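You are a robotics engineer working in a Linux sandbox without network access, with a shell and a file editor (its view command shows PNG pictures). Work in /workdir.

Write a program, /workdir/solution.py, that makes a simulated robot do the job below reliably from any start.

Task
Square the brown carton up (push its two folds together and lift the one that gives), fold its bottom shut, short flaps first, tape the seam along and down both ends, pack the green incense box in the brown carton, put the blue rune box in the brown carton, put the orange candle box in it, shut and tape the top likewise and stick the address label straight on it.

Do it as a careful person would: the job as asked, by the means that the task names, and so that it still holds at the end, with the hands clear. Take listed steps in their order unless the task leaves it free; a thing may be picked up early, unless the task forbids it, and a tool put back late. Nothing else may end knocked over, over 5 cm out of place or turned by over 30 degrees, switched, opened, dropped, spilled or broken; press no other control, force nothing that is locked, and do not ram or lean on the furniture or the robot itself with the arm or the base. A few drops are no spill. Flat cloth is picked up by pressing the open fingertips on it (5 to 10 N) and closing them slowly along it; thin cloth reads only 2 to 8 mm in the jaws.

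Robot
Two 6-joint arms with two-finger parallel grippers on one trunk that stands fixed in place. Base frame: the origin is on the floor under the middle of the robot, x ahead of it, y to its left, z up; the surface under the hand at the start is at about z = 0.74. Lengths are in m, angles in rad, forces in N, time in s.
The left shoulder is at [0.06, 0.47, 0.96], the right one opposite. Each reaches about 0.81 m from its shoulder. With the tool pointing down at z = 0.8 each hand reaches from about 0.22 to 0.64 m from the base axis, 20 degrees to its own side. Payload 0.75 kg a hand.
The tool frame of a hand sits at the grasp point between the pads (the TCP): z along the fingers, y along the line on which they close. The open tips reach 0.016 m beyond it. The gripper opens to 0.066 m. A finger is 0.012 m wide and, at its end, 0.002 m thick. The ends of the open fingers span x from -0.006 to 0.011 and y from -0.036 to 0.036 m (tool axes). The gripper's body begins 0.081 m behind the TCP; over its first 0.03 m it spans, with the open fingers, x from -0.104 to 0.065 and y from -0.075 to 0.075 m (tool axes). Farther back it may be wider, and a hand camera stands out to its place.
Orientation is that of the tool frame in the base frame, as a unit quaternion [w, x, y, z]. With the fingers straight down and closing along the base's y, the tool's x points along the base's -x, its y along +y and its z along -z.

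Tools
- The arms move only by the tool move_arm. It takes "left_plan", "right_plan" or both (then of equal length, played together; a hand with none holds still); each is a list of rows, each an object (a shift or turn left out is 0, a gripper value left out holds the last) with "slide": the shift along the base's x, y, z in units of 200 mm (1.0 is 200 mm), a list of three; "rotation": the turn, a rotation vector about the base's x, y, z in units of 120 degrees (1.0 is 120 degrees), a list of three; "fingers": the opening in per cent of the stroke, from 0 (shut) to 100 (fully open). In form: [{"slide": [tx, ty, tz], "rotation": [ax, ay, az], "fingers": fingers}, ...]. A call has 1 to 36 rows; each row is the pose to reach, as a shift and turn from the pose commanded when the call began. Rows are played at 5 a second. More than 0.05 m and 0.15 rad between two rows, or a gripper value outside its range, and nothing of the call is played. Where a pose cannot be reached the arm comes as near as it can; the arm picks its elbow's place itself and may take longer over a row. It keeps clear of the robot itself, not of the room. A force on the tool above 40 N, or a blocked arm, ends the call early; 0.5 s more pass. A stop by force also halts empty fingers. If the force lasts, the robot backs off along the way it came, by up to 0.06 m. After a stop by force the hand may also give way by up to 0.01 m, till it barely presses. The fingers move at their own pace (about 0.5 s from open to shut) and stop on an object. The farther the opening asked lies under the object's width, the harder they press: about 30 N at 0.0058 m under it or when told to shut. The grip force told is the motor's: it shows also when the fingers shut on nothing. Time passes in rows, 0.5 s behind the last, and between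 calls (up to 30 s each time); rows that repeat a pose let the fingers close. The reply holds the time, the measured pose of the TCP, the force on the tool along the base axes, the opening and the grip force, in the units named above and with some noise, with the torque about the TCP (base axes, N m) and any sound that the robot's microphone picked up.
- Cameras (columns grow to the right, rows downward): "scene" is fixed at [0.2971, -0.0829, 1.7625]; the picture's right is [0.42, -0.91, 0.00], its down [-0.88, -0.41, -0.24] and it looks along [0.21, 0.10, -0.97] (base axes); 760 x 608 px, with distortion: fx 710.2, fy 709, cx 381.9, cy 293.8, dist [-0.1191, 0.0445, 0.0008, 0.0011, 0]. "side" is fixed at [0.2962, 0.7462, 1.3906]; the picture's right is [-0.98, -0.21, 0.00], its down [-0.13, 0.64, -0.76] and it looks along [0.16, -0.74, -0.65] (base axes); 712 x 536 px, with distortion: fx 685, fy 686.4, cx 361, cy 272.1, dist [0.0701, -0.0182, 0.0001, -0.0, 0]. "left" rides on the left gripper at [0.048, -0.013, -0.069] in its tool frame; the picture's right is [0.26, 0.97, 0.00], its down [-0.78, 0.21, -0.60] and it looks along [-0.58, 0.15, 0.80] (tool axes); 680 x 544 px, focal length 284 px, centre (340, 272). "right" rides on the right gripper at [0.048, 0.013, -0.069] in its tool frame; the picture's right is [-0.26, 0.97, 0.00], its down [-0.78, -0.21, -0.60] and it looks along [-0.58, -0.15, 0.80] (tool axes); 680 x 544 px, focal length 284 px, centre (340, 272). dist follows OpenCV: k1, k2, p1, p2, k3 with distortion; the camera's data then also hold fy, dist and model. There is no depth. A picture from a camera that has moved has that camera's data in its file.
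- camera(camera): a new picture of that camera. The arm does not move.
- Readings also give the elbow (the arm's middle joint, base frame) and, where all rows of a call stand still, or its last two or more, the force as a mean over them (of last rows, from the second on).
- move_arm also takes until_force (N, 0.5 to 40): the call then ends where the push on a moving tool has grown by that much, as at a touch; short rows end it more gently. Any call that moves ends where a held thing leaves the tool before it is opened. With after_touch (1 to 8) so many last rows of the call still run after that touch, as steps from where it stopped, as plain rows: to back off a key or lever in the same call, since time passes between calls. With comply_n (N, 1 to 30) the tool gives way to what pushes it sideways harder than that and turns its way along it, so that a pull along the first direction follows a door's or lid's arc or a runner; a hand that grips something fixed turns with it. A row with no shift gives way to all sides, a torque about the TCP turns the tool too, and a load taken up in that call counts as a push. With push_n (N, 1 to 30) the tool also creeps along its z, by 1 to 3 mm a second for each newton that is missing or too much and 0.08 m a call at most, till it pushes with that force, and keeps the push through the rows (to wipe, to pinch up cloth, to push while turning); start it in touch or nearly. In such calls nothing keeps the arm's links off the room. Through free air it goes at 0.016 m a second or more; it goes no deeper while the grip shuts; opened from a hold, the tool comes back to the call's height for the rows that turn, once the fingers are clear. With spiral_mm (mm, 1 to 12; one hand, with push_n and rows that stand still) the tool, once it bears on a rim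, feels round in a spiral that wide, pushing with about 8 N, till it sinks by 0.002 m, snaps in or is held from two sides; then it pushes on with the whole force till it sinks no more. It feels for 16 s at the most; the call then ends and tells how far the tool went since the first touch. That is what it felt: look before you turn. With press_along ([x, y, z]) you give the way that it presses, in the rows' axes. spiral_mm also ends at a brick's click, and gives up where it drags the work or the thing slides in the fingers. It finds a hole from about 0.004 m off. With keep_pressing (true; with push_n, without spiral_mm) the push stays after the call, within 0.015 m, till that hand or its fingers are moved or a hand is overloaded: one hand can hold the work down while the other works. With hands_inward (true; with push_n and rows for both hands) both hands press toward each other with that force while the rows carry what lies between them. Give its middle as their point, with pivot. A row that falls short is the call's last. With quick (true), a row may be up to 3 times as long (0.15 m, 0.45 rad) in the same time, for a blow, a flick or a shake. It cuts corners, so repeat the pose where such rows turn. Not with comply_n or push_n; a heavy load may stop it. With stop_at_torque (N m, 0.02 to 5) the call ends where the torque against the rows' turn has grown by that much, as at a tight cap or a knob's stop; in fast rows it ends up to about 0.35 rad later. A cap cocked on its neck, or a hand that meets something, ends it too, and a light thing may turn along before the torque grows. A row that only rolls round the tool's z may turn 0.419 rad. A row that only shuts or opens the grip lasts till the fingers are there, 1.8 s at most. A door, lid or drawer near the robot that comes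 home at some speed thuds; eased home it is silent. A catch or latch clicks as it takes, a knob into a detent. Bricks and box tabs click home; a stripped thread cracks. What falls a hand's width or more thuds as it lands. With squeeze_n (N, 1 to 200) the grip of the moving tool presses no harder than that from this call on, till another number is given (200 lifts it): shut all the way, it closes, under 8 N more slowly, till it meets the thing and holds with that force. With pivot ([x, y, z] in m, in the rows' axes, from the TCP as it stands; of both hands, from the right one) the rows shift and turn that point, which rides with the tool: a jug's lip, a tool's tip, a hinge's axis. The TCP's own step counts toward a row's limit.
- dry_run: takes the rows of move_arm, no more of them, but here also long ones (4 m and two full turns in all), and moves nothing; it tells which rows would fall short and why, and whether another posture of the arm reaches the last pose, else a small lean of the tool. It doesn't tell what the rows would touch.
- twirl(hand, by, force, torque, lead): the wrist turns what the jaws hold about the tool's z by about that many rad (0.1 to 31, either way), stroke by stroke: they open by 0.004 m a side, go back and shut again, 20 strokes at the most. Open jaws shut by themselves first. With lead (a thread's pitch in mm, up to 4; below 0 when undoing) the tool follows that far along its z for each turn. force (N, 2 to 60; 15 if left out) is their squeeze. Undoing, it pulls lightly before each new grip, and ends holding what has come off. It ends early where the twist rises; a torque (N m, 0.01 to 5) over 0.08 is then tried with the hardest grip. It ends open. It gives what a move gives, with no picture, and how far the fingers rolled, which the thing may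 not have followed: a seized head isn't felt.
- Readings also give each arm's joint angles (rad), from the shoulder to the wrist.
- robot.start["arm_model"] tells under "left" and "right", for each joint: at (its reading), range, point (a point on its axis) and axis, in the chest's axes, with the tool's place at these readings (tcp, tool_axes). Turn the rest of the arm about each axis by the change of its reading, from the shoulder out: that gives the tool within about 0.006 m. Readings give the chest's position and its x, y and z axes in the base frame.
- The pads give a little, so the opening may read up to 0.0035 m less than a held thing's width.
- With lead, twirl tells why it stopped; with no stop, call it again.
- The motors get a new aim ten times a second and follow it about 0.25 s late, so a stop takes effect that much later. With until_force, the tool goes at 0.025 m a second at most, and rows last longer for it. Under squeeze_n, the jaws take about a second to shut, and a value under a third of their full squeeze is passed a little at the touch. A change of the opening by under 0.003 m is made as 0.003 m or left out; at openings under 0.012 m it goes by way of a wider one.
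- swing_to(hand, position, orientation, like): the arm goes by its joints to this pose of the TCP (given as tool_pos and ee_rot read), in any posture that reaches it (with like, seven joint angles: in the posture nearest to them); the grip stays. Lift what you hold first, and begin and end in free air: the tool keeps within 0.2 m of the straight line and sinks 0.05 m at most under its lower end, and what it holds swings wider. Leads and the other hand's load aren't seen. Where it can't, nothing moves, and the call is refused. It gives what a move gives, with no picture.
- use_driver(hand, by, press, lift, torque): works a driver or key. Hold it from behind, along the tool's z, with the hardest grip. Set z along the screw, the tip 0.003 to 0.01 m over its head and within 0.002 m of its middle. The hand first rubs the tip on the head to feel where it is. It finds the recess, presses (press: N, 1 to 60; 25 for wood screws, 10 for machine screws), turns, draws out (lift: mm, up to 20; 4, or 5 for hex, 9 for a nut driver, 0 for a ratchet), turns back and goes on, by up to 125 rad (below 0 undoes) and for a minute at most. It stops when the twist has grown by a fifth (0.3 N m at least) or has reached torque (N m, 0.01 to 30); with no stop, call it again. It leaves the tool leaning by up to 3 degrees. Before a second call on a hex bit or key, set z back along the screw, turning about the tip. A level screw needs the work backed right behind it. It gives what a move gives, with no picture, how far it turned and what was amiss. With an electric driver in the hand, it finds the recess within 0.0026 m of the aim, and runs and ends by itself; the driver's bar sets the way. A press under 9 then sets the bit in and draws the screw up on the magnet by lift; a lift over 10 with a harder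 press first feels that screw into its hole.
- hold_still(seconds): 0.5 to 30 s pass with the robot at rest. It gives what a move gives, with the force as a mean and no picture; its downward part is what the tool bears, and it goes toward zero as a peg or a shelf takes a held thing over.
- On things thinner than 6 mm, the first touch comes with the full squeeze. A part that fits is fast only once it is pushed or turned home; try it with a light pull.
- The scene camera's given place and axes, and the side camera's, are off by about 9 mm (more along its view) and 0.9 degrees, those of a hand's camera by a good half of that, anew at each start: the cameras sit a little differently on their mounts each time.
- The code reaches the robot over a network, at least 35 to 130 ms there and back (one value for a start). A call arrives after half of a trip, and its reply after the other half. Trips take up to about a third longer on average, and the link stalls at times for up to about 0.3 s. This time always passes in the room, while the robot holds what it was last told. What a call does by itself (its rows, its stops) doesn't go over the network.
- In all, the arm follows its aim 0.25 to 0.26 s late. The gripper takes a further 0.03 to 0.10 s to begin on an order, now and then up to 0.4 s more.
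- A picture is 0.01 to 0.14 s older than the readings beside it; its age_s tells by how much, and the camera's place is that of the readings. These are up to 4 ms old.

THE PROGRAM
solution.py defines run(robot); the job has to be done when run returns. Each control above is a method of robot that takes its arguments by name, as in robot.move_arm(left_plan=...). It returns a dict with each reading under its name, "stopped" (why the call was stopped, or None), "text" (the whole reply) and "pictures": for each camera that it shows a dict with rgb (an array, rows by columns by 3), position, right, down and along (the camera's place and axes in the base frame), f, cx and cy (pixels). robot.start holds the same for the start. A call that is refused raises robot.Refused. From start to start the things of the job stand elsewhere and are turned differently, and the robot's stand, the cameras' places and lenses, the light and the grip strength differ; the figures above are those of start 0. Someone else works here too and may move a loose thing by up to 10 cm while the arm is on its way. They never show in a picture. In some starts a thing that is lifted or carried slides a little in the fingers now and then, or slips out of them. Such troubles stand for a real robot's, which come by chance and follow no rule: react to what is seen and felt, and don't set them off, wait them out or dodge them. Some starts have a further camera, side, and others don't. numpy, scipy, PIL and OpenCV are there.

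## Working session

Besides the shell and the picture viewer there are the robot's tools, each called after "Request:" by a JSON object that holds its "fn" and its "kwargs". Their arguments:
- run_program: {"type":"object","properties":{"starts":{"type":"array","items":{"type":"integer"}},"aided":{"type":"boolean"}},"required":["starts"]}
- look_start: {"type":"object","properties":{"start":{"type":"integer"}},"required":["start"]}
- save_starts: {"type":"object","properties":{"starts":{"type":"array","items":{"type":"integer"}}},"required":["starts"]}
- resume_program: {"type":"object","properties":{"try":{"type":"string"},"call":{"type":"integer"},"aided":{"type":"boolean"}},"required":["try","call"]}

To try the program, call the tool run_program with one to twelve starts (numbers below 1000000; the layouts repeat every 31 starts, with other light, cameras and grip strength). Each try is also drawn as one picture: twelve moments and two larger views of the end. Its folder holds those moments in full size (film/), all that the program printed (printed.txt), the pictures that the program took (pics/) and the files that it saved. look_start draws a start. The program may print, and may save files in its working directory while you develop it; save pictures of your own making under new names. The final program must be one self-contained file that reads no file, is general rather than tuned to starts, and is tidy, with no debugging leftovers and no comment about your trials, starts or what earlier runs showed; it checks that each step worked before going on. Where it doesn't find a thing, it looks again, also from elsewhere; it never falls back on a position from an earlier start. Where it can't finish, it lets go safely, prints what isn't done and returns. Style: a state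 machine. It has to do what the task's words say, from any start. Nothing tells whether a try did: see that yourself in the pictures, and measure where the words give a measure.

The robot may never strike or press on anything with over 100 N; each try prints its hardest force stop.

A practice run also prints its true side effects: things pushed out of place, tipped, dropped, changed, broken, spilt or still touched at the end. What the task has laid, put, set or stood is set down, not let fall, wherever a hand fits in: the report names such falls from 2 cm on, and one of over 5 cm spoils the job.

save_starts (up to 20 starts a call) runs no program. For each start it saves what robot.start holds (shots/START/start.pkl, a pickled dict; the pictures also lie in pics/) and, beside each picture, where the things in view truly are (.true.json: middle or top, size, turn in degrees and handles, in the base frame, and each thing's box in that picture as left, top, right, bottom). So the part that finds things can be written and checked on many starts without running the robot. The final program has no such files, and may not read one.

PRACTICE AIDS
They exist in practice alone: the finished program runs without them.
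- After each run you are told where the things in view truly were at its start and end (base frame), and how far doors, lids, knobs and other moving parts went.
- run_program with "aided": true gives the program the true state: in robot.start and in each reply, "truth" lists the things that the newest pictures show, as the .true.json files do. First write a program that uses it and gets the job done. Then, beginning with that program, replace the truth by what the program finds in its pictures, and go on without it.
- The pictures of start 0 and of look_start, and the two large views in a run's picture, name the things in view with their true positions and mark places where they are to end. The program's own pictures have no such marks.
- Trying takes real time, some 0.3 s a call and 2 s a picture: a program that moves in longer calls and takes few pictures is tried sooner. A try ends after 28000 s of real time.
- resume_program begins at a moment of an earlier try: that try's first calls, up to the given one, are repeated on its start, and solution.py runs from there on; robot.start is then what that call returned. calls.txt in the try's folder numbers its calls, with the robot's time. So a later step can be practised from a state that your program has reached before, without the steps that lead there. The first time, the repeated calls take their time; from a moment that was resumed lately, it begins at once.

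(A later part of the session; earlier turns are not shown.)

```bash
cd /workdir; cat p/b_things.py p/c_sight.py
```

```text
# ------------------------------------------------------------------ things

TABLE, TRAY = 0.74, 0.749
LENGTH, WIDTH, HEIGHT, BOARD, FLAP = 0.22, 0.15, 0.101, 0.0035, 0.075
HALF_LENGTH, HALF_WIDTH = LENGTH / 2 + BOARD, WIDTH / 2 + BOARD
HINGE = {"left": 0.0472, "right": 0.0472, "near": 0.0513, "far": 0.0513}
ON_FLAPS, ON_BOTTOM = HINGE["near"] + FLAP, HINGE["near"] + BOARD / 2
BOXES = {"green incense box": ("green", (0.15, 0.036, 0.026)), "blue rune box": ("blue", (0.085, 0.052, 0.032)),
         "orange candle box": ("orange", (0.055, 0.055, 0.05))}
LABEL_LENGTH, LABEL_WIDTH, FEEDER_TOP = 0.114, 0.076, 0.824
BENT, CREASED = 22, 41          # degrees from which a long flap holds the short ones down, and can be taped
ROLLER = 0.0125
ROUGHLY, CLOSELY = (0.03, 0.03, 0, 0, 0, 0.3), (0.004, 0.004, 0, 0, 0, 0.04)       # spreads of a pose on a level top


class Solid:
    """A box shape, or a drum about its z: the pose of its middle, its size and its colour."""

    def __init__(self, pose, size, colour=None, drum=False):
        self.pose = pose if isinstance(pose, Pose) else Pose(pose)
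        self.half, self.colour, self.drum = np.asarray(size, float) / 2, colour, drum

    def placed(self, frame):
        return Solid(frame @ self.pose, self.half * 2, self.colour, self.drum)

    def distance(self, points):
        """Signed distance of points from its surface."""
        local = (points - self.pose.p) @ self.pose.R
        d = np.abs(local) - self.half
        if self.drum:
            d[..., 0], d[..., 1] = np.hypot(local[..., 0], local[..., 1]) - self.half[0], -1
        return np.linalg.norm(np.maximum(d, 0), axis=-1) + np.minimum(d.max(axis=-1), 0)

    def corners(self):
        if self.drum:
            return self.pose @ self.edges(0.02)[0]
        return self.pose @ (self.half * np.array(list(itertools.product((-1, 1), repeat=3))))

    def edges(self, step):
        """Points along its edges and the edges' directions, in its own frame."""
        if self.drum:
            angle = ramp(0, 2 * math.pi, min(0.6, step / self.half[0]))
            rim = Rz(np.tile(angle, 2))
            return rim[..., 0] * self.half[0] + np.repeat([Z, -Z], len(angle), 0) * self.half[2], rim[..., 1]
        points, directions = [], []
        for axis in np.flatnonzero(self.half > step / 2):
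            along, n = np.eye(3)[axis], round(2 * self.half[axis] / step)
            run = ((np.arange(n) + 0.5) / n * 2 - 1)[:, None] * along
            points += [(run + np.insert(signs, axis, 0)) * self.half for signs in itertools.product((-1, 1), repeat=2)]
            directions += [np.tile(along, (4 * n, 1))]
        return np.vstack(points), np.vstack(directions)

    def hit(self, eye, rays):
        """How far along each ray from the eye it is met (inf if not), and its normal there."""
        o, d = (eye - self.pose.p) @ self.pose.R, rays @ self.pose.R + 1e-12
        near, far = (-self.half * np.sign(d) - o) / d, (self.half * np.sign(d) - o) / d
        if self.drum:
            a, b = (d[:, :2] ** 2).sum(1), d[:, :2] @ o[:2]
            root = b * b - a * (o[:2] @ o[:2] - self.half[0] ** 2)
            root = np.sign(root) * np.sqrt(np.abs(root))
            near[:, :2], far[:, :2] = ((-b - root) / a)[:, None], ((-b + root) / a)[:, None]
        depth = near.max(1)
        return np.where((depth < far.min(1)) & (depth > 0), depth, np.inf), self.pose.R.T[near.argmax(1)]

    def balls(self):
        """Rows (x, y, z, radius) of balls that roughly fill it."""
        radius = max(self.half.min(), 0.006)
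        grid = [np.linspace(-1, 1, math.ceil(h / radius * 1.3)) * (h - radius) if h > radius else [0] for h in self.half]
        middles = self.pose @ np.array(list(itertools.product(*grid)))
        middles = middles[self.distance(middles) < -0.7 * self.half.min()]
        return np.column_stack([middles, np.full(len(middles), radius)])


class Thing:
    """Solids that move as one. Its pose is a base, a correction that is being estimated, and how it rests."""

    def __init__(self, name, parts, rest=Pose(), symmetry=2 * math.pi, weight=0.0, balance=(0, 0, 0)):
        self.name, self.parts, self.rest, self.symmetry = name, parts, rest, symmetry
        self.weight, self.balance = weight, balance
        self.base = self.shift = None
        self.put(Pose())

    def put(self, base, spread=ROUGHLY):
        self.base, self.shift = base, Guess(np.zeros(6), spread)

    @property
    def ground(self):
        return self.base @ self.shift.pose

    @property
    def pose(self):
        return self.ground @ self.rest

    def solids(self):
        pose = self.pose
        return [part.placed(pose) for part in self.shape()]

    @property
    def centre(self):
        return np.mean([solid.pose.p for solid in self.solids()], axis=0)

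    def balls(self, pose):
        return np.vstack([part.placed(pose).balls() for part in self.parts])

    def shape(self):
        return self.parts

    def guesses(self):
        return [self.shift]


class Carton(Thing):
    """The carton about the middle of its walls: x along it to the left, y to the near wall, z to the end in work.

    Its form is the angle between its walls, then how far each flap of that end is folded (degrees).
    """

    FLAPS = tuple(HINGE)

    def __init__(self):
        super().__init__("brown carton", [])
        self.form = Guess((2, 0, 0, 0, 0), np.zeros(5))
        self.taped = self.bottom_shut = False       # the end in work, and the other one
        self.contents = {}              # boxes, with their poses on the frame of its top
        self.lay()

    def lay(self):
        self.rest, self.lying = Pose(Z * (TABLE + HALF_WIDTH), Rx(-math.pi / 2)), True

    def stand(self):
        self.rest, self.lying = Pose(Z * (TABLE + self.foot)), False

    def expect(self, **angles):
        """Set angles, by the name of a flap or as skew, each as (value, spread); the others stay as they are."""
        form = Guess(self.form.value, np.zeros(5))
        for name, (value, spread) in angles.items():
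            i = (("skew",) + self.FLAPS).index(name)
            form.expected[i], form.value[i], form.spread[i] = value, value, spread
        self.form = form

    def doubts(self):
        """Those of its angles that are free to change and can be seen, each as (value, spread)."""
        folded = min(self.flap("near"), self.flap("far"))
        free = () if self.lying or folded > 85 else self.FLAPS[2:] if folded > BENT else self.FLAPS
        doubts = {name: (self.flap(name), 25) for name in free}
        if not self.bottom_shut and self.flap("left") < 45:
            doubts["skew"] = self.skew, 40 if self.lying else 12
        return doubts

    @property
    def guise(self):
        """All that is known of it, to be taken up again later."""
        return dict(vars(self))

    @guise.setter
    def guise(self, guise):
        vars(self).update(guise)

    @property
    def foot(self):
        return ON_BOTTOM if self.bottom_shut else ON_FLAPS

    @property
    def skew(self):
        return self.form.value[0]

    def flap(self, name):
        return self.form.value[1 + self.FLAPS.index(name)]

    @property
    def middle(self):
        return self.pose @ Pose(-X * WIDTH / 2 * math.cos(rad(self.skew)))

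    @property
    def top(self):
        """The frame at the height of the walls' upper edge."""
        return self.middle @ Pose(Z * HEIGHT / 2)

    def shape(self):
        """The four walls, the four flaps of the end in work, the other four, then what is inside."""
        across = -vec(math.cos(rad(self.skew)), math.sin(rad(self.skew)), 0)
        near = Y * WIDTH / 2
        sides = ((near + (X * LENGTH + across * WIDTH) / 2, across, WIDTH),
                 (near + (across * WIDTH - X * LENGTH) / 2, -across, WIDTH),
                 (near, X, LENGTH), (near + across * WIDTH, -X, LENGTH))
        walls, flaps = [], {1: [], -1: []}
        for name, (inner, along, width) in zip(self.FLAPS, sides):
            wall = Pose(inner, np.column_stack([along, (-along[1], along[0], 0), Z])) @ Pose(Y * BOARD / 2)
            walls.append(Solid(wall, (width, BOARD, HEIGHT), "card"))
            for end, angle in ((1, self.flap(name)), (-1, 90.0 * self.bottom_shut)):
                plate = wall @ Pose(Z * end * HINGE[name], Rx(end * rad(angle))) @ Pose(Z * end * FLAP / 2)
                flaps[end].append(Solid(plate, (width - 0.004, BOARD, FLAP), "card"))
        inside = [Solid(pose.moved(Z * HEIGHT / 2), box.half * 2) for box, pose in self.contents.items()]
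        return walls + flaps[1] + flaps[-1] + inside

    def guesses(self):
        return [self.shift, self.form]


class Box(Thing):
    """One of the boxes to be packed."""

    def __init__(self, name):
        super().__init__(name, [], symmetry=math.pi, weight=0.8)
        self.colour, (length, width, height) = BOXES[name]
        self.faces = ((length, width, height), (length, height, width), (width, height, length))
        self.lay(self.faces[0])

    def lay(self, size):
        self.parts, self.rest = [Solid(Pose(), size, self.colour)], Pose(Z * (TRAY + size[2] / 2))

    @property
    def half(self):
        return self.parts[0].half


def make_gun():
    """The tape gun about its roller: x from the handle to the roller, y to the roll, z up as it lies."""
    return Thing("tape gun", [Solid((-0.229, 0.032, 0), (0.129, 0.02, 0.03), "red"),
                              Solid((-0.105, 0.059, 0), (0.074, 0.074, 0.05), "red", drum=True),
                              Solid((-0.105, 0.059, 0), (0.107, 0.107, 0.048), "tape", drum=True),
                              Solid((0, 0, 0), (0.025, 0.025, 0.052), "dark", drum=True),
                              Solid((-0.09, 0.02, -0.0275), (0.19, 0.05, 0.003))],
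                 Pose(Z * (TRAY + 0.029)), weight=5.9, balance=(-0.12, 0.04, 0))


def make_label():
    """The label, x from its free end inwards."""
    return Thing("address label", [Solid(Pose(), (LABEL_LENGTH, LABEL_WIDTH, 0.0006), "white")], symmetry=math.pi)


def make_feeder():
    """The feeder about its label."""
    return Thing("label feeder", make_label().parts + [Solid((0.03, 0, -0.0385), (0.109, 0.118, 0.073), "dark")],
                 Pose(Z * FEEDER_TOP))


def make_tray(name, length, width):
    return Thing(name, [Solid(Pose(), (length, width, TRAY - TABLE), "card")], Pose(Z * (TRAY + TABLE) / 2), math.pi)


def make_leaflet():
    """The leaflet about the middle of its foot; it leans towards x."""
    sheet = Pose(R=Ry(rad(30))) @ Pose(Z * 0.15)
    return Thing("leaflet", [Solid(sheet, (0.003, 0.42, 0.3), "white")], Pose(Z * (TABLE + 0.004)))


# ------------------------------------------------------------------ sight

# Colours as hue (degrees) with its tolerance and a range of strength, in log ratios against neutral grey.
COLOURS = {"card": (54, 26, 0.2, 0.75), "tape": (58, 22, 0.62, 2.0), "orange": (57, 18, 0.85, 3.0),
           "red": (8, 22, 0.55, 3.0), "blue": (-112, 35, 0.35, 3.0), "green": (140, 25, 0.62, 3.0)}
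PRINTED = ("green", "blue", "orange")        # the boxes have a line of another colour just inside their rims
SHADES = {"white": (1.26, 9), "grey": (0.65, 1.45), "dark": (-1, 0.76)}        # lightness against the table's


def soft(value, width):
    """0 well below zero, 1 well above."""
    return np.clip(0.5 + value / width, 0, 1)


class Camera:
    """A camera, and what is learnt about how it truly sits on its mount."""

    def __init__(self, name, arm=None):
        self.name, self.arm = name, arm
        scale = 0.55 if arm else 1.0
        self.error = Guess(np.zeros(6), vec(0.006, 0.006, 0.01, 0.011, 0.011, 0.011) * scale)
        self.mount = None


class View:
    """One picture, with the arms' readings at its time."""

    def __init__(self, camera, picture, arms):
        self.camera, self.readings = camera, {arm: (arm.read, arm.width) for arm in arms}
        u, _, v = np.linalg.svd(np.column_stack([picture["right"], picture["down"], picture["along"]]))
        self.mount = Pose(picture["position"], u @ v)
        if camera.arm:
            camera.mount = self.mount = camera.arm.told.fk(camera.arm.read).inv() @ self.mount
        self.focal, self.centre = vec(picture["f"], picture.get("fy", picture["f"])), vec(picture["cx"], picture["cy"])
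        self.dist = picture.get("dist", np.zeros(5))
        self.rgb = cv2.GaussianBlur(np.asarray(picture["rgb"], np.float32), (0, 0), 0.6)
        self.size = vec(self.rgb.shape[1], self.rgb.shape[0])
        self.light = self.rgb.max(axis=2) / 255
        tint = -np.diff(np.log(cv2.GaussianBlur(self.rgb, (0, 0), 0.7) + 4), axis=2)
        greyish = (np.abs(tint - (0.05, 0.13)) < (0.11, 0.22)).all(axis=2) & (self.light > 0.3) & (self.light < 0.95)
        plenty = greyish.sum() > 3000
        tint -= np.median(tint[greyish], axis=0) if plenty else np.float32((0.06, 0.12))
        self.light /= np.percentile(self.light[greyish], 40) if plenty else 0.5
        self.strength, self.hue = cv2.cartToPolar(tint[..., 0].copy(), tint[..., 1].copy(), angleInDegrees=True)
        self.masks = {}

    def guesses(self):
        arm = self.camera.arm
        return [self.camera.error] + ([arm.offsets, arm.mounting] if arm else [])

    @property
    def pose(self):
        arm, pose = self.camera.arm, self.mount @ self.camera.error.pose
        return arm.fk(self.readings[arm][0] + arm.offsets.value) @ pose if arm else pose

    def has(self, colour, pixels):
        """How well these pixels have that colour, from 0 to 1."""
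        if colour not in self.masks:
            if colour in COLOURS:
                hue, tolerance, low, high = COLOURS[colour]
                fits = (soft(tolerance - np.abs(wrap(self.hue - hue, 360)), 12) * soft(self.strength - low, 0.12)
                        * soft(high - self.strength, 0.2) * soft(self.light - 0.34, 0.16))
            else:
                low, high = SHADES[colour]
                fits = (soft(self.light - low, 0.14) * soft(high - self.light, 0.14)
                        * soft((0.4 if colour == "dark" else 0.17) - self.strength, 0.1))
            self.masks[colour] = np.uint8(fits * 255)
        return self.sample(self.masks[colour], pixels) / np.float32(255)

    def project(self, points, pose=None):
        """Pixels of points; what is behind the camera or far to its side lands far outside the picture."""
        pose = pose or self.pose
        local = (points - pose.p) @ pose.R
        xy = local[..., :2] / np.maximum(local[..., 2:], 1e-4)
        x, y, (k1, k2, p1, p2, k3) = xy[..., 0], xy[..., 1], self.dist
        r = np.minimum(x * x + y * y, 1.3 * ((self.size / 2 / self.focal) ** 2).sum())
        gain = 1 + r * (k1 + r * (k2 + r * k3))
        bent = np.stack([x * gain + 2 * p1 * x * y + p2 * (r + 2 * x * x),
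                         y * gain + 2 * p2 * x * y + p1 * (r + 2 * y * y)], -1)
        return np.clip(bent * self.focal + self.centre, -1e4, 1e4)

    def shows(self, points, pose=None):
        """Which points are in the picture and not hidden by the arms."""
        pose = pose or self.pose
        pixels = self.project(points, pose)
        free = ((pixels > 4) & (pixels < self.size - 5)).all(-1)
        rays, reach = unit(points - pose.p), np.linalg.norm(points - pose.p, axis=-1)
        for arm, (read, width) in self.readings.items():
            middles, radii = arm.cover((read + arm.offsets.value)[None], width)
            own = arm is self.camera.arm
            middles = middles[0] - (self.pose @ self.camera.error.pose.inv() if own else pose).p
            room = (middles ** 2).sum(1) - (radii + (0.002 if own else 0.006)) ** 2
            along = rays[free] @ middles[room > 2e-4].T
            free[free] = ((along < np.sqrt(room[room > 2e-4])) | (along > reach[free][:, None])).all(1)
        return free

    @staticmethod
    def sample(image, pixels):
        return cv2.remap(image, pixels.astype(np.float32), None, cv2.INTER_LINEAR, borderMode=cv2.BORDER_REPLICATE)


class Outline:
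    """Points on the edges of a thing that should show in a view, and where the picture has them."""

    def __init__(self, view, thing, others=(), parts=None, step=0.008):
        self.view, self.thing = view, thing
        solids, pose = thing.solids(), view.pose
        parts = [i for i, solid in enumerate(solids) if solid.colour] if parts is None else parts
        edges = [solids[i].edges(step) for i in parts]
        self.part = np.repeat(parts, [len(points) for points, _ in edges])
        self.local = np.vstack([points for points, _ in edges])
        along = np.vstack([directions @ solids[i].pose.R.T for i, (_, directions) in zip(parts, edges)])
        points = self.points(solids)
        solids = solids + list(others)

        def cast(targets):
            hits = [solid.hit(pose.p, unit(targets - pose.p)) for solid in solids]
            first, index = np.argmin([depth for depth, _ in hits], axis=0), np.arange(len(targets))
            return (np.array([depth for depth, _ in hits])[first, index], np.array([n for _, n in hits])[first, index],
                    first)

        reach = np.linalg.norm(points - pose.p, axis=1)
        seen = view.shows(points, pose) & (cast(points)[0] > reach - 0.0015)
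        self.keep(seen)
        points, along, reach = points[seen], along[seen], reach[seen]
        aside = unit(np.cross(points - pose.p, along)) * (reach * 1.2 / view.focal[0])[:, None]
        (depth_a, normal_a, solid_a), (depth_b, normal_b, solid_b) = cast(points + aside), cast(points - aside)
        colours, own = np.array([str(solid.colour) for solid in solids]), len(solids) - len(others)
        mine_a, mine_b = [np.isfinite(depth) & (first < own) & (colours[first] == colours[self.part])
                          for depth, first in ((depth_a, solid_a), (depth_b, solid_b))]
        step_in_depth = np.abs(np.minimum(depth_a, 9) - np.minimum(depth_b, 9)) > 0.012
        real = (mine_a != mine_b) | (mine_a & (step_in_depth | (np.abs((normal_a * normal_b).sum(1)) < 0.9)))
        self.keep(real)
        self.pixels, self.rim = view.project(points[real], pose), (mine_a != mine_b)[real]
        tangent = unit(view.project(points[real] + along[real] * 0.001, pose) - self.pixels)
        self.normal = tangent[:, ::-1] * (1, -1)
        outward = view.project((points + aside * np.where(mine_a, -1, 1)[:, None])[real], pose) - self.pixels
        self.normal *= np.sign((self.normal * outward).sum(1))[:, None]
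        self.colour, self.zoom = colours[self.part], np.maximum(1, view.focal[0] / 950 / reach[real])
        self.offset = self.clarity = np.zeros(len(self.pixels))

    def keep(self, which):
        self.part, self.local = self.part[which], self.local[which]

    def points(self, solids):
        R, p = np.array([solid.pose.R for solid in solids]), np.array([solid.pose.p for solid in solids])
        return (R[self.part] @ self.local[..., None])[..., 0] + p[self.part]

    def match(self, reach):
        """Look across each edge for a step that has the thing's colour on its inner side.

        The reach either way is in pixels or, where the edge is near the camera, in millimetres.
        """
        if not len(self.pixels):
            return self
        reach = reach * self.zoom[:, None]
        steps = np.arange(-math.ceil(reach.max()) - 3, math.ceil(reach.max()) + 4)
        line = self.pixels[:, None] + self.normal[:, None] * steps[:, None]
        side = (self.normal[:, ::-1] * (1, -1))[:, None]
        profile = sum(View.sample(self.view.rgb, line + side * shift) for shift in (-1.5, 0, 1.5)) / 3
        change = profile[:, 2:] - profile[:, :-2]
        grey = change.mean(axis=2, keepdims=True)
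        edge = np.sqrt(grey[..., 0] ** 2 + 2.5 * ((change - grey) ** 2).sum(axis=2))
        member, deeper = np.zeros((2,) + line.shape[:2])
        for colour in set(self.colour):
            which = self.colour == colour
            member[which] = self.view.has(colour, line[which])
            if colour in PRINTED:
                deeper[which] = self.view.has(colour, line[which] - 3 * self.normal[which, None])
        inner, outer, here = np.maximum(member, 0.6 * deeper)[:, :-6], member[:, 6:], edge[:, 2:-2]
        gate = np.where(self.rim[:, None], (0.1 + 0.9 * inner) * (1 - 0.7 * outer), 0.1 + 0.5 * np.maximum(inner, outer))
        peak = (here >= edge[:, 1:-3]) & (here >= edge[:, 3:-1])
        merit = peak * gate * here / (here + 10) * np.exp(-0.5 * (steps[3:-3] / reach) ** 2) * (abs(steps[3:-3]) < reach + 1)
        best, index = merit.argmax(1), np.arange(len(merit))
        before, top, after = (edge[index, best + k] for k in (1, 2, 3))
        self.offset = steps[3:-3][best] + np.clip(0.5 * (after - before) / (2 * top - before - after + 1e-6), -0.5, 0.5)
        self.offset, self.clarity = self.offset / self.zoom, soft(merit[index, best] - 0.14, 0.14)
        return self

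    def misses(self, points):
        return ((self.view.project(points) - self.pixels) * self.normal).sum(1) / self.zoom - self.offset


def solids_of(things, but=None):
    return [solid for thing in things if thing is not but for solid in thing.solids()]


def fit(sought, views, things, reaches, calibrate=False):
    """Adjust the sought things till their edges lie on those in the pictures, looking ever less far for these.

    The other things may hide parts of them. To calibrate is to adjust the arms and cameras along with them.
    """
    guesses = dict.fromkeys(guess for owner in sought + (views if calibrate else []) for guess in owner.guesses())
    sightings = list(itertools.product(views, sought))
    free = [(guess, i) for guess in guesses for i in np.flatnonzero(guess.spread)]
    spread = np.array([guess.spread[i] for guess, i in free])
    for reach in reaches:
        others = {thing: solids_of(things, thing) for thing in sought}
        outlines = [Outline(view, thing, others[thing]).match(reach) for view, thing in sightings]
        outlines = [outline for outline in outlines if len(outline.pixels) > 5]
        sightings = [(outline.view, outline.thing) for outline in outlines]
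        if not outlines:
            return
        trust = np.concatenate([o.clarity * (o.rim | (reach <= 6)) / (1 + len(o.pixels) / 60) for o in outlines])

        points = [outline.points(outline.thing.solids()) for outline in outlines]
        errors, columns = [outline.misses(p) for outline, p in zip(outlines, points)], []
        for guess, i in free:
            guess.value[i] += guess.spread[i] * 1e-3
            moved = {thing: thing.solids() for thing in {o.thing for o in outlines} if guess in thing.guesses()}
            columns.append(np.concatenate([o.misses(o.points(moved[o.thing])) if o.thing in moved else
                                           o.misses(p) if guess in o.view.guesses() else error
                                           for o, p, error in zip(outlines, points, errors)]))
            guess.value[i] -= guess.spread[i] * 1e-3
        error, move = np.concatenate(errors), np.zeros(len(free))
        J = (np.array(columns) - error).T * 1e3
        stray = np.array([guess.value[i] - guess.expected[i] for guess, i in free]) / spread
        for scale in np.geomspace(reach, max(0.7, reach / 5), 6):
            weight = trust / (1 + ((error + J @ move) / scale) ** 2) ** 2 / max(1.0, reach / 3) ** 2
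            move = -np.linalg.solve(J.T @ (J * weight[:, None]) + np.eye(len(free)), J.T @ (weight * error) + stray)
        for (guess, i), change in zip(free, move * spread):
            guess.value[i] += change


def agreement(thing, views, things, parts=None, reach=3):
    """The share of a thing's rim, as it should show in these views, that the pictures bear out."""
    outlines = [Outline(view, thing, solids_of(things, thing), parts).match(reach) for view in views]
    borne_out = sum((outline.clarity * outline.rim * (np.abs(outline.offset) < reach)).sum() for outline in outlines)
    return borne_out / max(sum(outline.rim.sum() for outline in outlines), 20)


def showing(thing, views, things, parts=None):
    """A score for comparing guesses: it grows with each edge point that is found and falls with each that is not."""
    outlines = [Outline(view, thing, solids_of(things, thing), parts).match(5) for view in views]
    return sum(((o.clarity * np.exp(-(o.offset / 6) ** 2) - 0.35) * (0.6 + 0.4 * o.rim)).sum() for o in outlines)


def from_above(view, middle, half, z, cell):
    """The points of a level square, rows along x and columns along y, and their pixels."""
    ticks = np.arange(-round(half / cell), round(half / cell) + 1) * cell
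    points = np.stack(np.broadcast_arrays(middle[0] + ticks[:, None], middle[1] + ticks, z), -1)
    return points, view.project(points)


def table_edge(view, cell=0.005):
    """How far ahead of the robot the grey of the table begins."""
    points, pixels = from_above(view, (0.3, 0), 0.6, TABLE, cell)
    grey, shown = view.has("grey", pixels), view.shows(points)
    rise = ((grey[4:] - grey[:-4]) * shown[4:] * shown[:-4]).sum(1)
    ahead = points[2:-2, 0, 0]
    return ahead[np.argmax(np.convolve(rise, np.ones(3), "same") * (ahead > 0.17) * (ahead < 0.43))]


def candidates(thing, view, around, reach, yaws, others, edge, count=3, cell=0.004):
    """Ground poses within reach of a point at which the thing's colours best cover those of the picture.

    What other solids cover, or lies off the table's edge, counts neither way.
    """
    solids = [solid.placed(thing.rest) for solid in thing.shape() if solid.colour]
    corners = [solid.corners() for solid in solids]
    pivot = np.vstack(corners).mean(0) * (1, 1, 0)
    level, eye = np.vstack(corners)[:, 2].mean(), view.pose.p
    size = max(np.linalg.norm((points - pivot)[:, :2], axis=1).max() for points in corners) * 1.4 + 0.03
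    points, pixels = from_above(view, around, reach + size, level, cell)
    free = np.ones(view.light.shape, np.uint8)
    for solid in others:
        cv2.fillConvexPoly(free, cv2.convexHull(np.int32(view.project(solid.corners()))), 0)
    on_table = points[..., 0] + (points[..., 0] - eye[0]) * (level - TABLE) / (eye[2] - level) > edge
    shown = view.shows(points) * on_table * View.sample(free, pixels)
    side, colours = 2 * round(size / cell) + 1, [solid.colour for solid in solids]
    maps = {colour: (shown * (2 * view.has(colour, pixels) - 1)).astype(np.float32) for colour in colours}
    scores = []
    for yaw in yaws:
        stamp = np.zeros((side, side), np.uint8)
        for k in np.argsort([points[:, 2].max() for points in corners]):
            placed = (corners[k] - pivot) @ Rz(yaw).T + (around[0], around[1], 0)
            cast = eye + (placed - eye) * ((level - eye[2]) / (placed[:, 2:] - eye[2]))
            hull = cv2.convexHull(np.int32(((cast[:, :2] - around[:2]) / cell + side // 2)[:, ::-1] * 8))
            cv2.fillConvexPoly(stamp, hull, list(maps).index(colours[k]) + 1, shift=3)
        ring = (cv2.dilate(stamp, np.ones((7, 7), np.uint8)) > 0) & (stamp == 0)
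        score = 0
        for k, image in enumerate(maps.values()):
            inside = stamp == k + 1
            kernel = (inside - 0.5 * ring * inside.sum() / ring.sum()) / np.count_nonzero(stamp)
            score = score + cv2.matchTemplate(image, kernel.astype(np.float32), cv2.TM_CCORR) / 1.5
        scores.append(score)
    scores, found = np.array(scores), []
    offsets = (np.arange(scores.shape[1]) - scores.shape[1] // 2) * cell
    for _ in range(count):
        k, i, j = np.unravel_index(scores.argmax(), scores.shape)
        ground = flat_pose(around[0] + offsets[i], around[1] + offsets[j], yaws[k]) @ Pose(-pivot)
        found.append((float(scores[k, i, j]), ground))
        alike = np.abs(wrap(np.asarray(yaws) - yaws[k], thing.symmetry)) < 0.4
        scores[alike, max(0, i - 8):i + 9, max(0, j - 8):j + 9] = -9
    return found
```

```bash
cd /workdir; cat p/d_motion.py p/e_plan.py
```

```text
# ------------------------------------------------------------------ motion

class Arm(Limb):
    """One soft arm: where it is, where it is meant to be, and the command that takes it there."""

    def __init__(self, hand, side):
        super().__init__(side)
        self.hand, self.told = hand, Limb(side)                                         # as the robot believes it to be
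        self.offsets = Guess(np.zeros(6), np.radians([0.8, 0.5, 0.5, 2.5, 1.6, 2.2]))   # true angles less readings
        self.camera = Camera(hand, self)
        self.read = self.goal = self.asked = self.sent = None
        self.adrift = True              # whether the robot's command may differ from the one sent
        self.rub = np.zeros(6)          # the side on which each joint's friction bears
        self.trim = np.zeros(6)         # what feedback has added to the command
        self.force = np.zeros(3)        # with which it is pushing
        self.width = self.squeeze = 0.0
        self.thing = self.grasp = self.held = self.load = None
        self.origin = None              # the pose in which it took what it holds
        self.carry(None)

    def carry(self, thing, grasp=Pose()):
        """Note what the hand holds, if anything, and that thing's pose in the tool frame."""
        self.thing, self.grasp = thing, grasp
        self.held = thing and thing.balls(grasp)
        self.load = (thing.weight * Z, grasp @ thing.balance) if thing else (np.zeros(3), TIP)

    def take(self, reply):
        q = np.delete(np.array(reply[self.hand + "_joint angles"], float), 2)
        tool, J = self.told.jacobian(q)
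        self.read = q + np.linalg.pinv(J[:3], 0.05) @ (np.array(reply[self.hand + "_tool_pos"]) - tool.p)
        self.width, self.squeeze = reply[self.hand + "_gripper_width"], reply[self.hand + "_finger_force"]

    def restart(self, reply):
        """The robot has put its command where the arm stands."""
        self.sent = Pose(reply[self.hand + "_tool_pos"], from_quat(reply[self.hand + "_ee_rot"]))
        self.goal, self.asked, self.adrift = self.q, self.read, True
        self.rub, self.trim, self.force = np.zeros(6), np.zeros(6), np.zeros(3)

    @property
    def q(self):
        return self.read + self.offsets.value

    @property
    def pose(self):
        return self.fk(self.q)

    @property
    def aim(self):
        return self.fk(self.goal)

    def balls(self, postures=None, opening=None):
        postures = self.q[None] if postures is None else postures
        return self.cover(postures, self.width if opening is None else opening, self.held)

    def command(self, q, step=None):
        """The posture to ask for so that the arm goes to posture q, bearing its load and pushing as the step says."""
        self.rub = np.clip(self.rub + (q - self.goal) / 0.002, -1, 1)
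        self.goal, self.force = q, step.force if step else np.zeros(3)
        sag, friction = self.sag_and_friction(q)
        lead = sag + friction * self.rub + self.trim
        tool, J = self.jacobian(q)
        for force, point in (self.load, (self.force, step.at if step else TIP)):
            lead = lead + J.T @ np.r_[force, np.cross(tool.R @ point, force)] / STIFFNESS
        return np.clip(q - self.offsets.value + lead, LIMITS[:, 0] + 0.003, LIMITS[:, 1] - 0.003)


class Step:
    """A pose on a tool path, with the force to push with at a point of the tool."""

    def __init__(self, pose, force=(0, 0, 0), at=TIP):
        self.pose, self.force, self.at = pose, np.array(force, float), at

    def moved(self, shift):
        return Step(self.pose.moved(shift))

    def backed(self, distance):
        return Step(self.pose.backed(distance))

    def toward(self, other, t):
        point = Pose(other.at)
        pose = (self.pose @ point).toward(other.pose @ point, t) @ point.inv()
        return Step(pose, self.force + (other.force - self.force) * t, other.at)

    def rows_to(self, other, pace):
        shift, turn = self.pose.gap(other.pose)
        return math.ceil(max(1, shift / pace, turn / min(0.14, pace * 12), norm(other.force - self.force) / 2.6) - 0.05)


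def touch(frame, point, axes, at=TIP, force=(0, 0, 0)):
    """The step that puts a point of the tool on a point of a frame; axes and force are given in that frame too."""
    return Step(frame @ Pose(point - axes @ at, axes), frame.R @ force, at)


def filled(steps, parts):
    """The steps after the first, each reached in its number of parts."""
    return [start.toward(end, (i + 1) / n) if i + 1 < n else end
            for start, end, n in zip(steps, steps[1:], parts) for i in range(n)]


def rows_between(arm, start, end):
    """Into how many rows a move between two postures has to be cut."""
    n = max(1, math.ceil(np.abs(end - start).max() / 0.14))
    while True:
        tool = arm.fk(np.linspace(start, end, n + 1))
        shift = np.linalg.norm(np.diff(tool.p, axis=0), axis=1).max()
        turn = np.arccos(np.clip(((tool.R[1:] * tool.R[:-1]).sum(axis=(1, 2)) - 1) / 2, -1, 1)).max()
        worst = max(shift / 0.044, turn / 0.135)
        if worst <= 1:
            return n
        n = max(n + 1, math.ceil(n * worst))


class Body:
    """Both arms and the cameras, in true (calibrated) coordinates."""

    def __init__(self, robot):
        self.robot = robot
        self.arms = self.left, self.right = Arm("left", 1), Arm("right", -1)
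        self.scene = Camera("scene")
        self.heard = ""
        for arm in self.arms:
            arm.take(robot.start)
            arm.restart(robot.start)
            View(arm.camera, robot.start["pictures"][arm.hand], self.arms)

    def other(self, arm):
        return self.left if arm is self.right else self.right

    def call(self, name, **arguments):
        try:
            reply = getattr(self.robot, name)(**arguments)
        except self.robot.Refused as refusal:
            raise Trouble(f"{name} was refused: {refusal}") from None
        if "left_tool_pos" in reply:
            for arm in self.arms:
                arm.take(reply)
        self.heard += str(reply.get("heard") or "")
        return reply

    def listen(self):
        """What has been heard since this was last asked."""
        heard, self.heard = self.heard, ""
        return heard

    def picture(self, camera):
        return View(camera, self.call("camera", camera=camera.name)["pictures"][camera.name], self.arms)

    def check(self, reply, arms):
        """A stop is trouble, and so is falling short of a pose by more than a little."""
        fault = reply["stopped"]
        for key in (key for key in reply if "out of reach" in key):
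            gaps = np.array(re.findall(r"short by ([\d.]+) m and ([\d.]+) rad", str(reply[key])), float)
            if not len(gaps) or (gaps > (0.005, 0.04)).any():
                fault = fault or key
        if fault:
            for arm in arms:
                arm.restart(reply)
            raise Trouble(fault)

    def swing(self, arm, q, halvings=2):
        """Go to a posture by the joints, in shorter swings if need be; this also fixes what the command is."""
        start, asked = arm.goal, arm.command(q)
        pose = arm.told.fk(asked)
        try:
            reply = self.call("swing_to", hand=arm.hand, position=pose.p.tolist(), orientation=to_quat(pose.R),
                              like=np.insert(asked, 2, 0).tolist())
        except Trouble:
            arm.goal = start
            if not halvings:
                raise
            for posture in ((start + q) / 2, q):
                self.swing(arm, posture, halvings - 1)
        else:
            arm.asked, arm.sent, arm.adrift = asked, pose, False
            self.check(reply, [arm])

    def resume(self, arm):
        """At the start and after a stop, the command is only roughly known; a small swing upwards fixes it."""
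        if arm.adrift:
            self.swing(arm, arm.goal - vec(0, 0.03, 0, 0, 0, 0))

    def play(self, plans, opening=None, **options):
        """Play lists of (posture, step), one for each arm, together."""
        rows = {arm: [] for arm in plans}
        for i in range(max(len(plan) for plan in plans.values())):
            asked = {arm: arm.command(*plan[min(i, len(plan) - 1)]) for arm, plan in plans.items()}
            parts = max(rows_between(arm, arm.asked, asked[arm]) for arm in plans)
            for arm in plans:
                rows[arm] += [arm.told.fk(q) for q in np.linspace(arm.asked, asked[arm], parts + 1)[1:]]
                arm.asked = asked[arm]
        fingers = {} if opening is None else {"fingers": float(np.clip(opening / STROKE * 100, 0, 100))}
        for first in range(0, len(rows[next(iter(plans))]), 36):
            arguments = dict(options)
            for arm in plans:
                base, part = arm.sent, rows[arm][first:first + 36]
                arguments[arm.hand + "_plan"] = [{"slide": ((pose.p - base.p) / 0.2).tolist(), **fingers,
                                                  "rotation": (lg(pose.R @ base.R.T) / rad(120)).tolist()} for pose in part]
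                arm.sent = part[-1]
            self.check(self.call("move_arm", **arguments), plans)

    def follow(self, paths, pace=0.025, opening=None):
        """Go straight from step to step at so many metres a row; the arms' lists are equally long and run together."""
        paths = {arm: [Step(arm.aim, arm.force)] + steps for arm, steps in paths.items()}
        parts = np.max([[a.rows_to(b, pace) for a, b in zip(steps, steps[1:])] for steps in paths.values()], axis=0)
        plans = {}
        for arm, steps in paths.items():
            steps = filled(steps, parts)
            postures = arm.ik([step.pose for step in steps], np.sign(arm.goal[4]))
            if ease(np.vstack([arm.goal, postures])) < -0.12:
                raise Trouble(f"the {arm.hand} arm cannot follow its path")
            plans[arm] = list(zip(postures, steps))
        self.play(plans, opening)

    def pass_through(self, arm, postures, opening=None):
        """Go through postures by the joints. A straight wrist is crossed by swings, as tool paths stick there."""
        fine = [q for a, b in zip([arm.goal] + postures, postures)
                for q in a + (b - a) * ramp(0, 1, 0.13 / max(np.abs(b - a).max(), 1e-6))[:, None]]
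        run, crossing = [], abs(arm.goal[4]) < STRAIGHT_WRIST * 0.9
        for q in fine:
            bent = abs(q[4]) > STRAIGHT_WRIST * 0.9
            if bent and not crossing:
                run.append((q, None))
                continue
            if run:
                self.play({arm: run}, opening)
            run, crossing = [], not bent
            if bent or (np.abs(q - arm.goal).max() > 0.45 and abs(q[4]) > 0.06):
                self.swing(arm, q)
        if run or opening is not None:
            self.play({arm: run or [(arm.goal, None)]}, opening)

    def settle(self, *arms, within=0.0012):
        """In free air, take out what is left between aim and reading."""
        for _ in range(3):
            off = [arm for arm in arms
                   if norm(arm.pose @ TIP - arm.aim @ TIP) > within or arm.pose.gap(arm.aim)[1] > 0.012]
            if not off:
                break
            for arm in off:
                error = arm.goal - arm.q
                matters = np.abs(error) > vec(1, 1, 1.5, 2.5, 2.5, 5) * 1e-3
                turning = matters & (np.sign(error) != np.sign(arm.rub))
                arm.rub = np.where(matters, np.sign(error), arm.rub)
                arm.trim = np.clip(arm.trim + np.where(turning, 0.3, 0.9) * error * matters, -0.06, 0.06)
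            self.play({arm: [(arm.goal, None)] for arm in off})

    def feel(self, steps, height, point):
        """Lower hands under their steps till a point of each bears on a level top; tells how far off that reads."""
        for depth, pace in ((0.008, 0.012), (-0.007, 0.003)):
            self.follow({arm: [step.moved(Z * (height + depth - (step.pose @ point)[2]))] for arm, step in steps.items()}, pace)
            if depth > 0:
                self.settle(*steps)
        return {arm: (arm.pose @ point)[2] - height for arm in steps}

    def grip(self, arms, opening):
        self.play({arm: [(arm.goal, None)] * 2 for arm in arms}, opening)


# ------------------------------------------------------------------ planning

ROOMY = 0.04            # clearances count up to this


def clearance(balls, solids, touchable=(), other=None):
    """For each posture, how far the balls stay from the solids and from other balls. Fingertips may meet the touchable."""
    middles, radii = balls
    room = np.full(middles.shape[:2], ROOMY)
    for solid, first in [(solid, 0) for solid in solids] + [(solid, FINGERTIPS) for solid in touchable]:
        extent = np.abs(solid.pose.R) @ solid.half + ROOMY
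        near = (np.abs(middles - solid.pose.p) < extent + radii[:, None]).all(-1)
        near[:, :first] = False
        if near.any():
            room[near] = np.minimum(room[near], solid.distance(middles[near]) - radii[np.nonzero(near)[1]])
    room = room.min(1)
    if other is not None:
        for i, theirs in enumerate(np.broadcast_to(other[0], (len(middles),) + other[0].shape[1:])):
            room[i] = min(room[i], (cdist(middles[i], theirs) - radii[:, None] - other[1]).min())
    return room


def swept(balls):
    """The balls of many postures as those of one."""
    return balls[0].reshape(1, -1, 3), np.tile(balls[1], len(balls[0]))


class Way:
    """A way of doing a tool path: what made it and with which option, its steps and postures, and how well it goes."""

    def __init__(self, make, option, price, steps, postures):
        self.make, self.option, self.price, self.steps, self.postures = make, option, price, steps, postures
        self.ease, self.room, self.merit = ease(postures), 1.0, 0.0     # room is the share of the clearance that is enough

    def anew(self):
        """Its steps for where the things are now known to be."""
        return self.make(*self.option)


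def best_way(arm, make, options, room, cost=None, least=0.002, enough=0.015, bends=(1, -1)):
    """Among the tool paths make(*option), the best that the arm can follow with room(postures) to spare; else None.

    Of two that both go with ease, the one of less cost(*option) wins.
    """
    best = None
    for price, option in sorted(((cost(*option) if cost else 0, option) for option in options), key=lambda pair: pair[0]):
        if best and best.merit > 0.19 - price:
            break
        steps = make(*option)
        if any(norm(step.pose @ (-Z * HAND_LENGTH) - arm.shoulder) > UPPER_ARM + FOREARM for step in steps):
            continue
        poses = [step.pose for step in steps[:1] + filled(steps, [3] * len(steps))]
        for bend in bends:
            way = Way(make, option, price, steps, arm.ik(poses, bend))
            way.merit = min(way.ease, 0.2) - price - 0.004 * np.abs(way.postures[0] - arm.goal).sum()
            if way.ease > 0 and (best is None or way.merit > best.merit):
                spare = room(way.postures).min()
                way.room, way.merit = spare / enough, way.merit - 25 * max(0, enough - spare)
                if spare > least and (best is None or way.merit > best.merit):
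                    best = way
    return best


def merit(plan, *arguments):
    """How well the way or ways that this plan gives go, up to 1; -1 if there are none."""
    try:
        ways = plan(*arguments)
    except Trouble:
        return -1.0
    ways = [ways] if isinstance(ways, Way) else ways.values()
    return min(min(way.ease / 0.15, way.room, 1.0) for way in ways) * (1 - max(way.price for way in ways))


def best_of(options, value, cost):
    """The option whose value, which is 1 at most, less its cost is greatest; and that value."""
    best = (-np.inf, None, -1.0)
    for option in sorted(options, key=lambda option: cost(*option)):
        if best[0] > 1 - cost(*option):
            break
        worth = value(*option)
        best = max(best, (worth - cost(*option), option, worth), key=lambda entry: entry[0])
    return best[1:]


def route(arm, goal, solids, other, opening, detours):
    """Postures, ending at the goal, between which the joints can turn evenly without meeting anything.

    The detours, each a list of postures, are tried first. The longer the search lasts, the less room will do.
    """
    start, random, caution = arm.goal, np.random.default_rng(0), 1.0
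    opening = max(arm.width, opening or 0)

    def room(postures):
        return clearance(arm.balls(postures, opening), solids, (), other)

    ends = np.array([start, goal])
    tight = room(ends)
    tight = np.minimum(tight * 0.7, tight - 0.002)

    def free(a, b):
        postures = np.linspace(a, b, 2 + int((np.abs(b - a) * (14, 14, 11, 5, 6, 3)).sum() * 2))
        need = (tight + 0.03 * np.abs(postures[:, None] - ends).sum(-1)).min(1)
        return (room(postures) > np.minimum(need, np.minimum(need, 0.02) * caution)).all()

    def shortened(postures):
        """The postures after the first, less those that can be left out."""
        if len(postures) < 2:
            return []
        reach = next(i for i in range(len(postures) - 1, 0, -1) if i == 1 or free(postures[0], postures[i]))
        return [postures[reach]] + shortened(postures[reach:])

    def leap(q, towards, wild):
        return (q + (towards - q) * random.uniform(0, 0.5) * random.integers(0, 2, 6)
                - vec(0, 0.6, 0, 0, 0, 0) * random.uniform(0.1, 1) + random.normal(0, wild, 6) * (0.3, 0.2, 0.4, 1, 0.7, 1))

    def retreat(q):
        pose = arm.fk(q).backed(random.uniform(0, 0.06)).moved(random.uniform((-0.02, -0.02, 0), (0.02, 0.02, 0.08)))
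        return arm.ik([pose], np.sign(q[4]))[0]

    for vias in detours:
        if all(free(a, b) for a, b in zip([start] + vias, vias + [goal])):
            return vias + [goal]
    trees = [[[start]], [[goal]]]           # for each end, the chains of postures that lead away from it
    for attempt in range(600):
        caution, hard = np.interp(attempt, (80, 400), (1, 0.35)), attempt > 40
        for end, near, far in ((0, *trees), (1, *trees[::-1])):
            chain = near[random.integers(len(near)) if hard and attempt % 2 else 0]
            via = retreat(chain[-1]) if hard and attempt % 3 == 0 else leap(chain[-1], ends[1 - end], min(1, 0.15 + attempt / 120))
            via = np.clip(via, RANGE[:, 0], RANGE[:, 1])
            if not free(chain[-1], via):
                continue
            near.append(chain + [via])
            for partner in far[:1] + sorted(far[1:], key=lambda chain: np.abs(chain[-1] - via).sum())[:2]:
                if free(via, partner[-1]):
                    return shortened((near[-1] + partner[::-1])[::1 - 2 * end])
    raise NoWay(f"no free way for the {arm.hand} arm")
```

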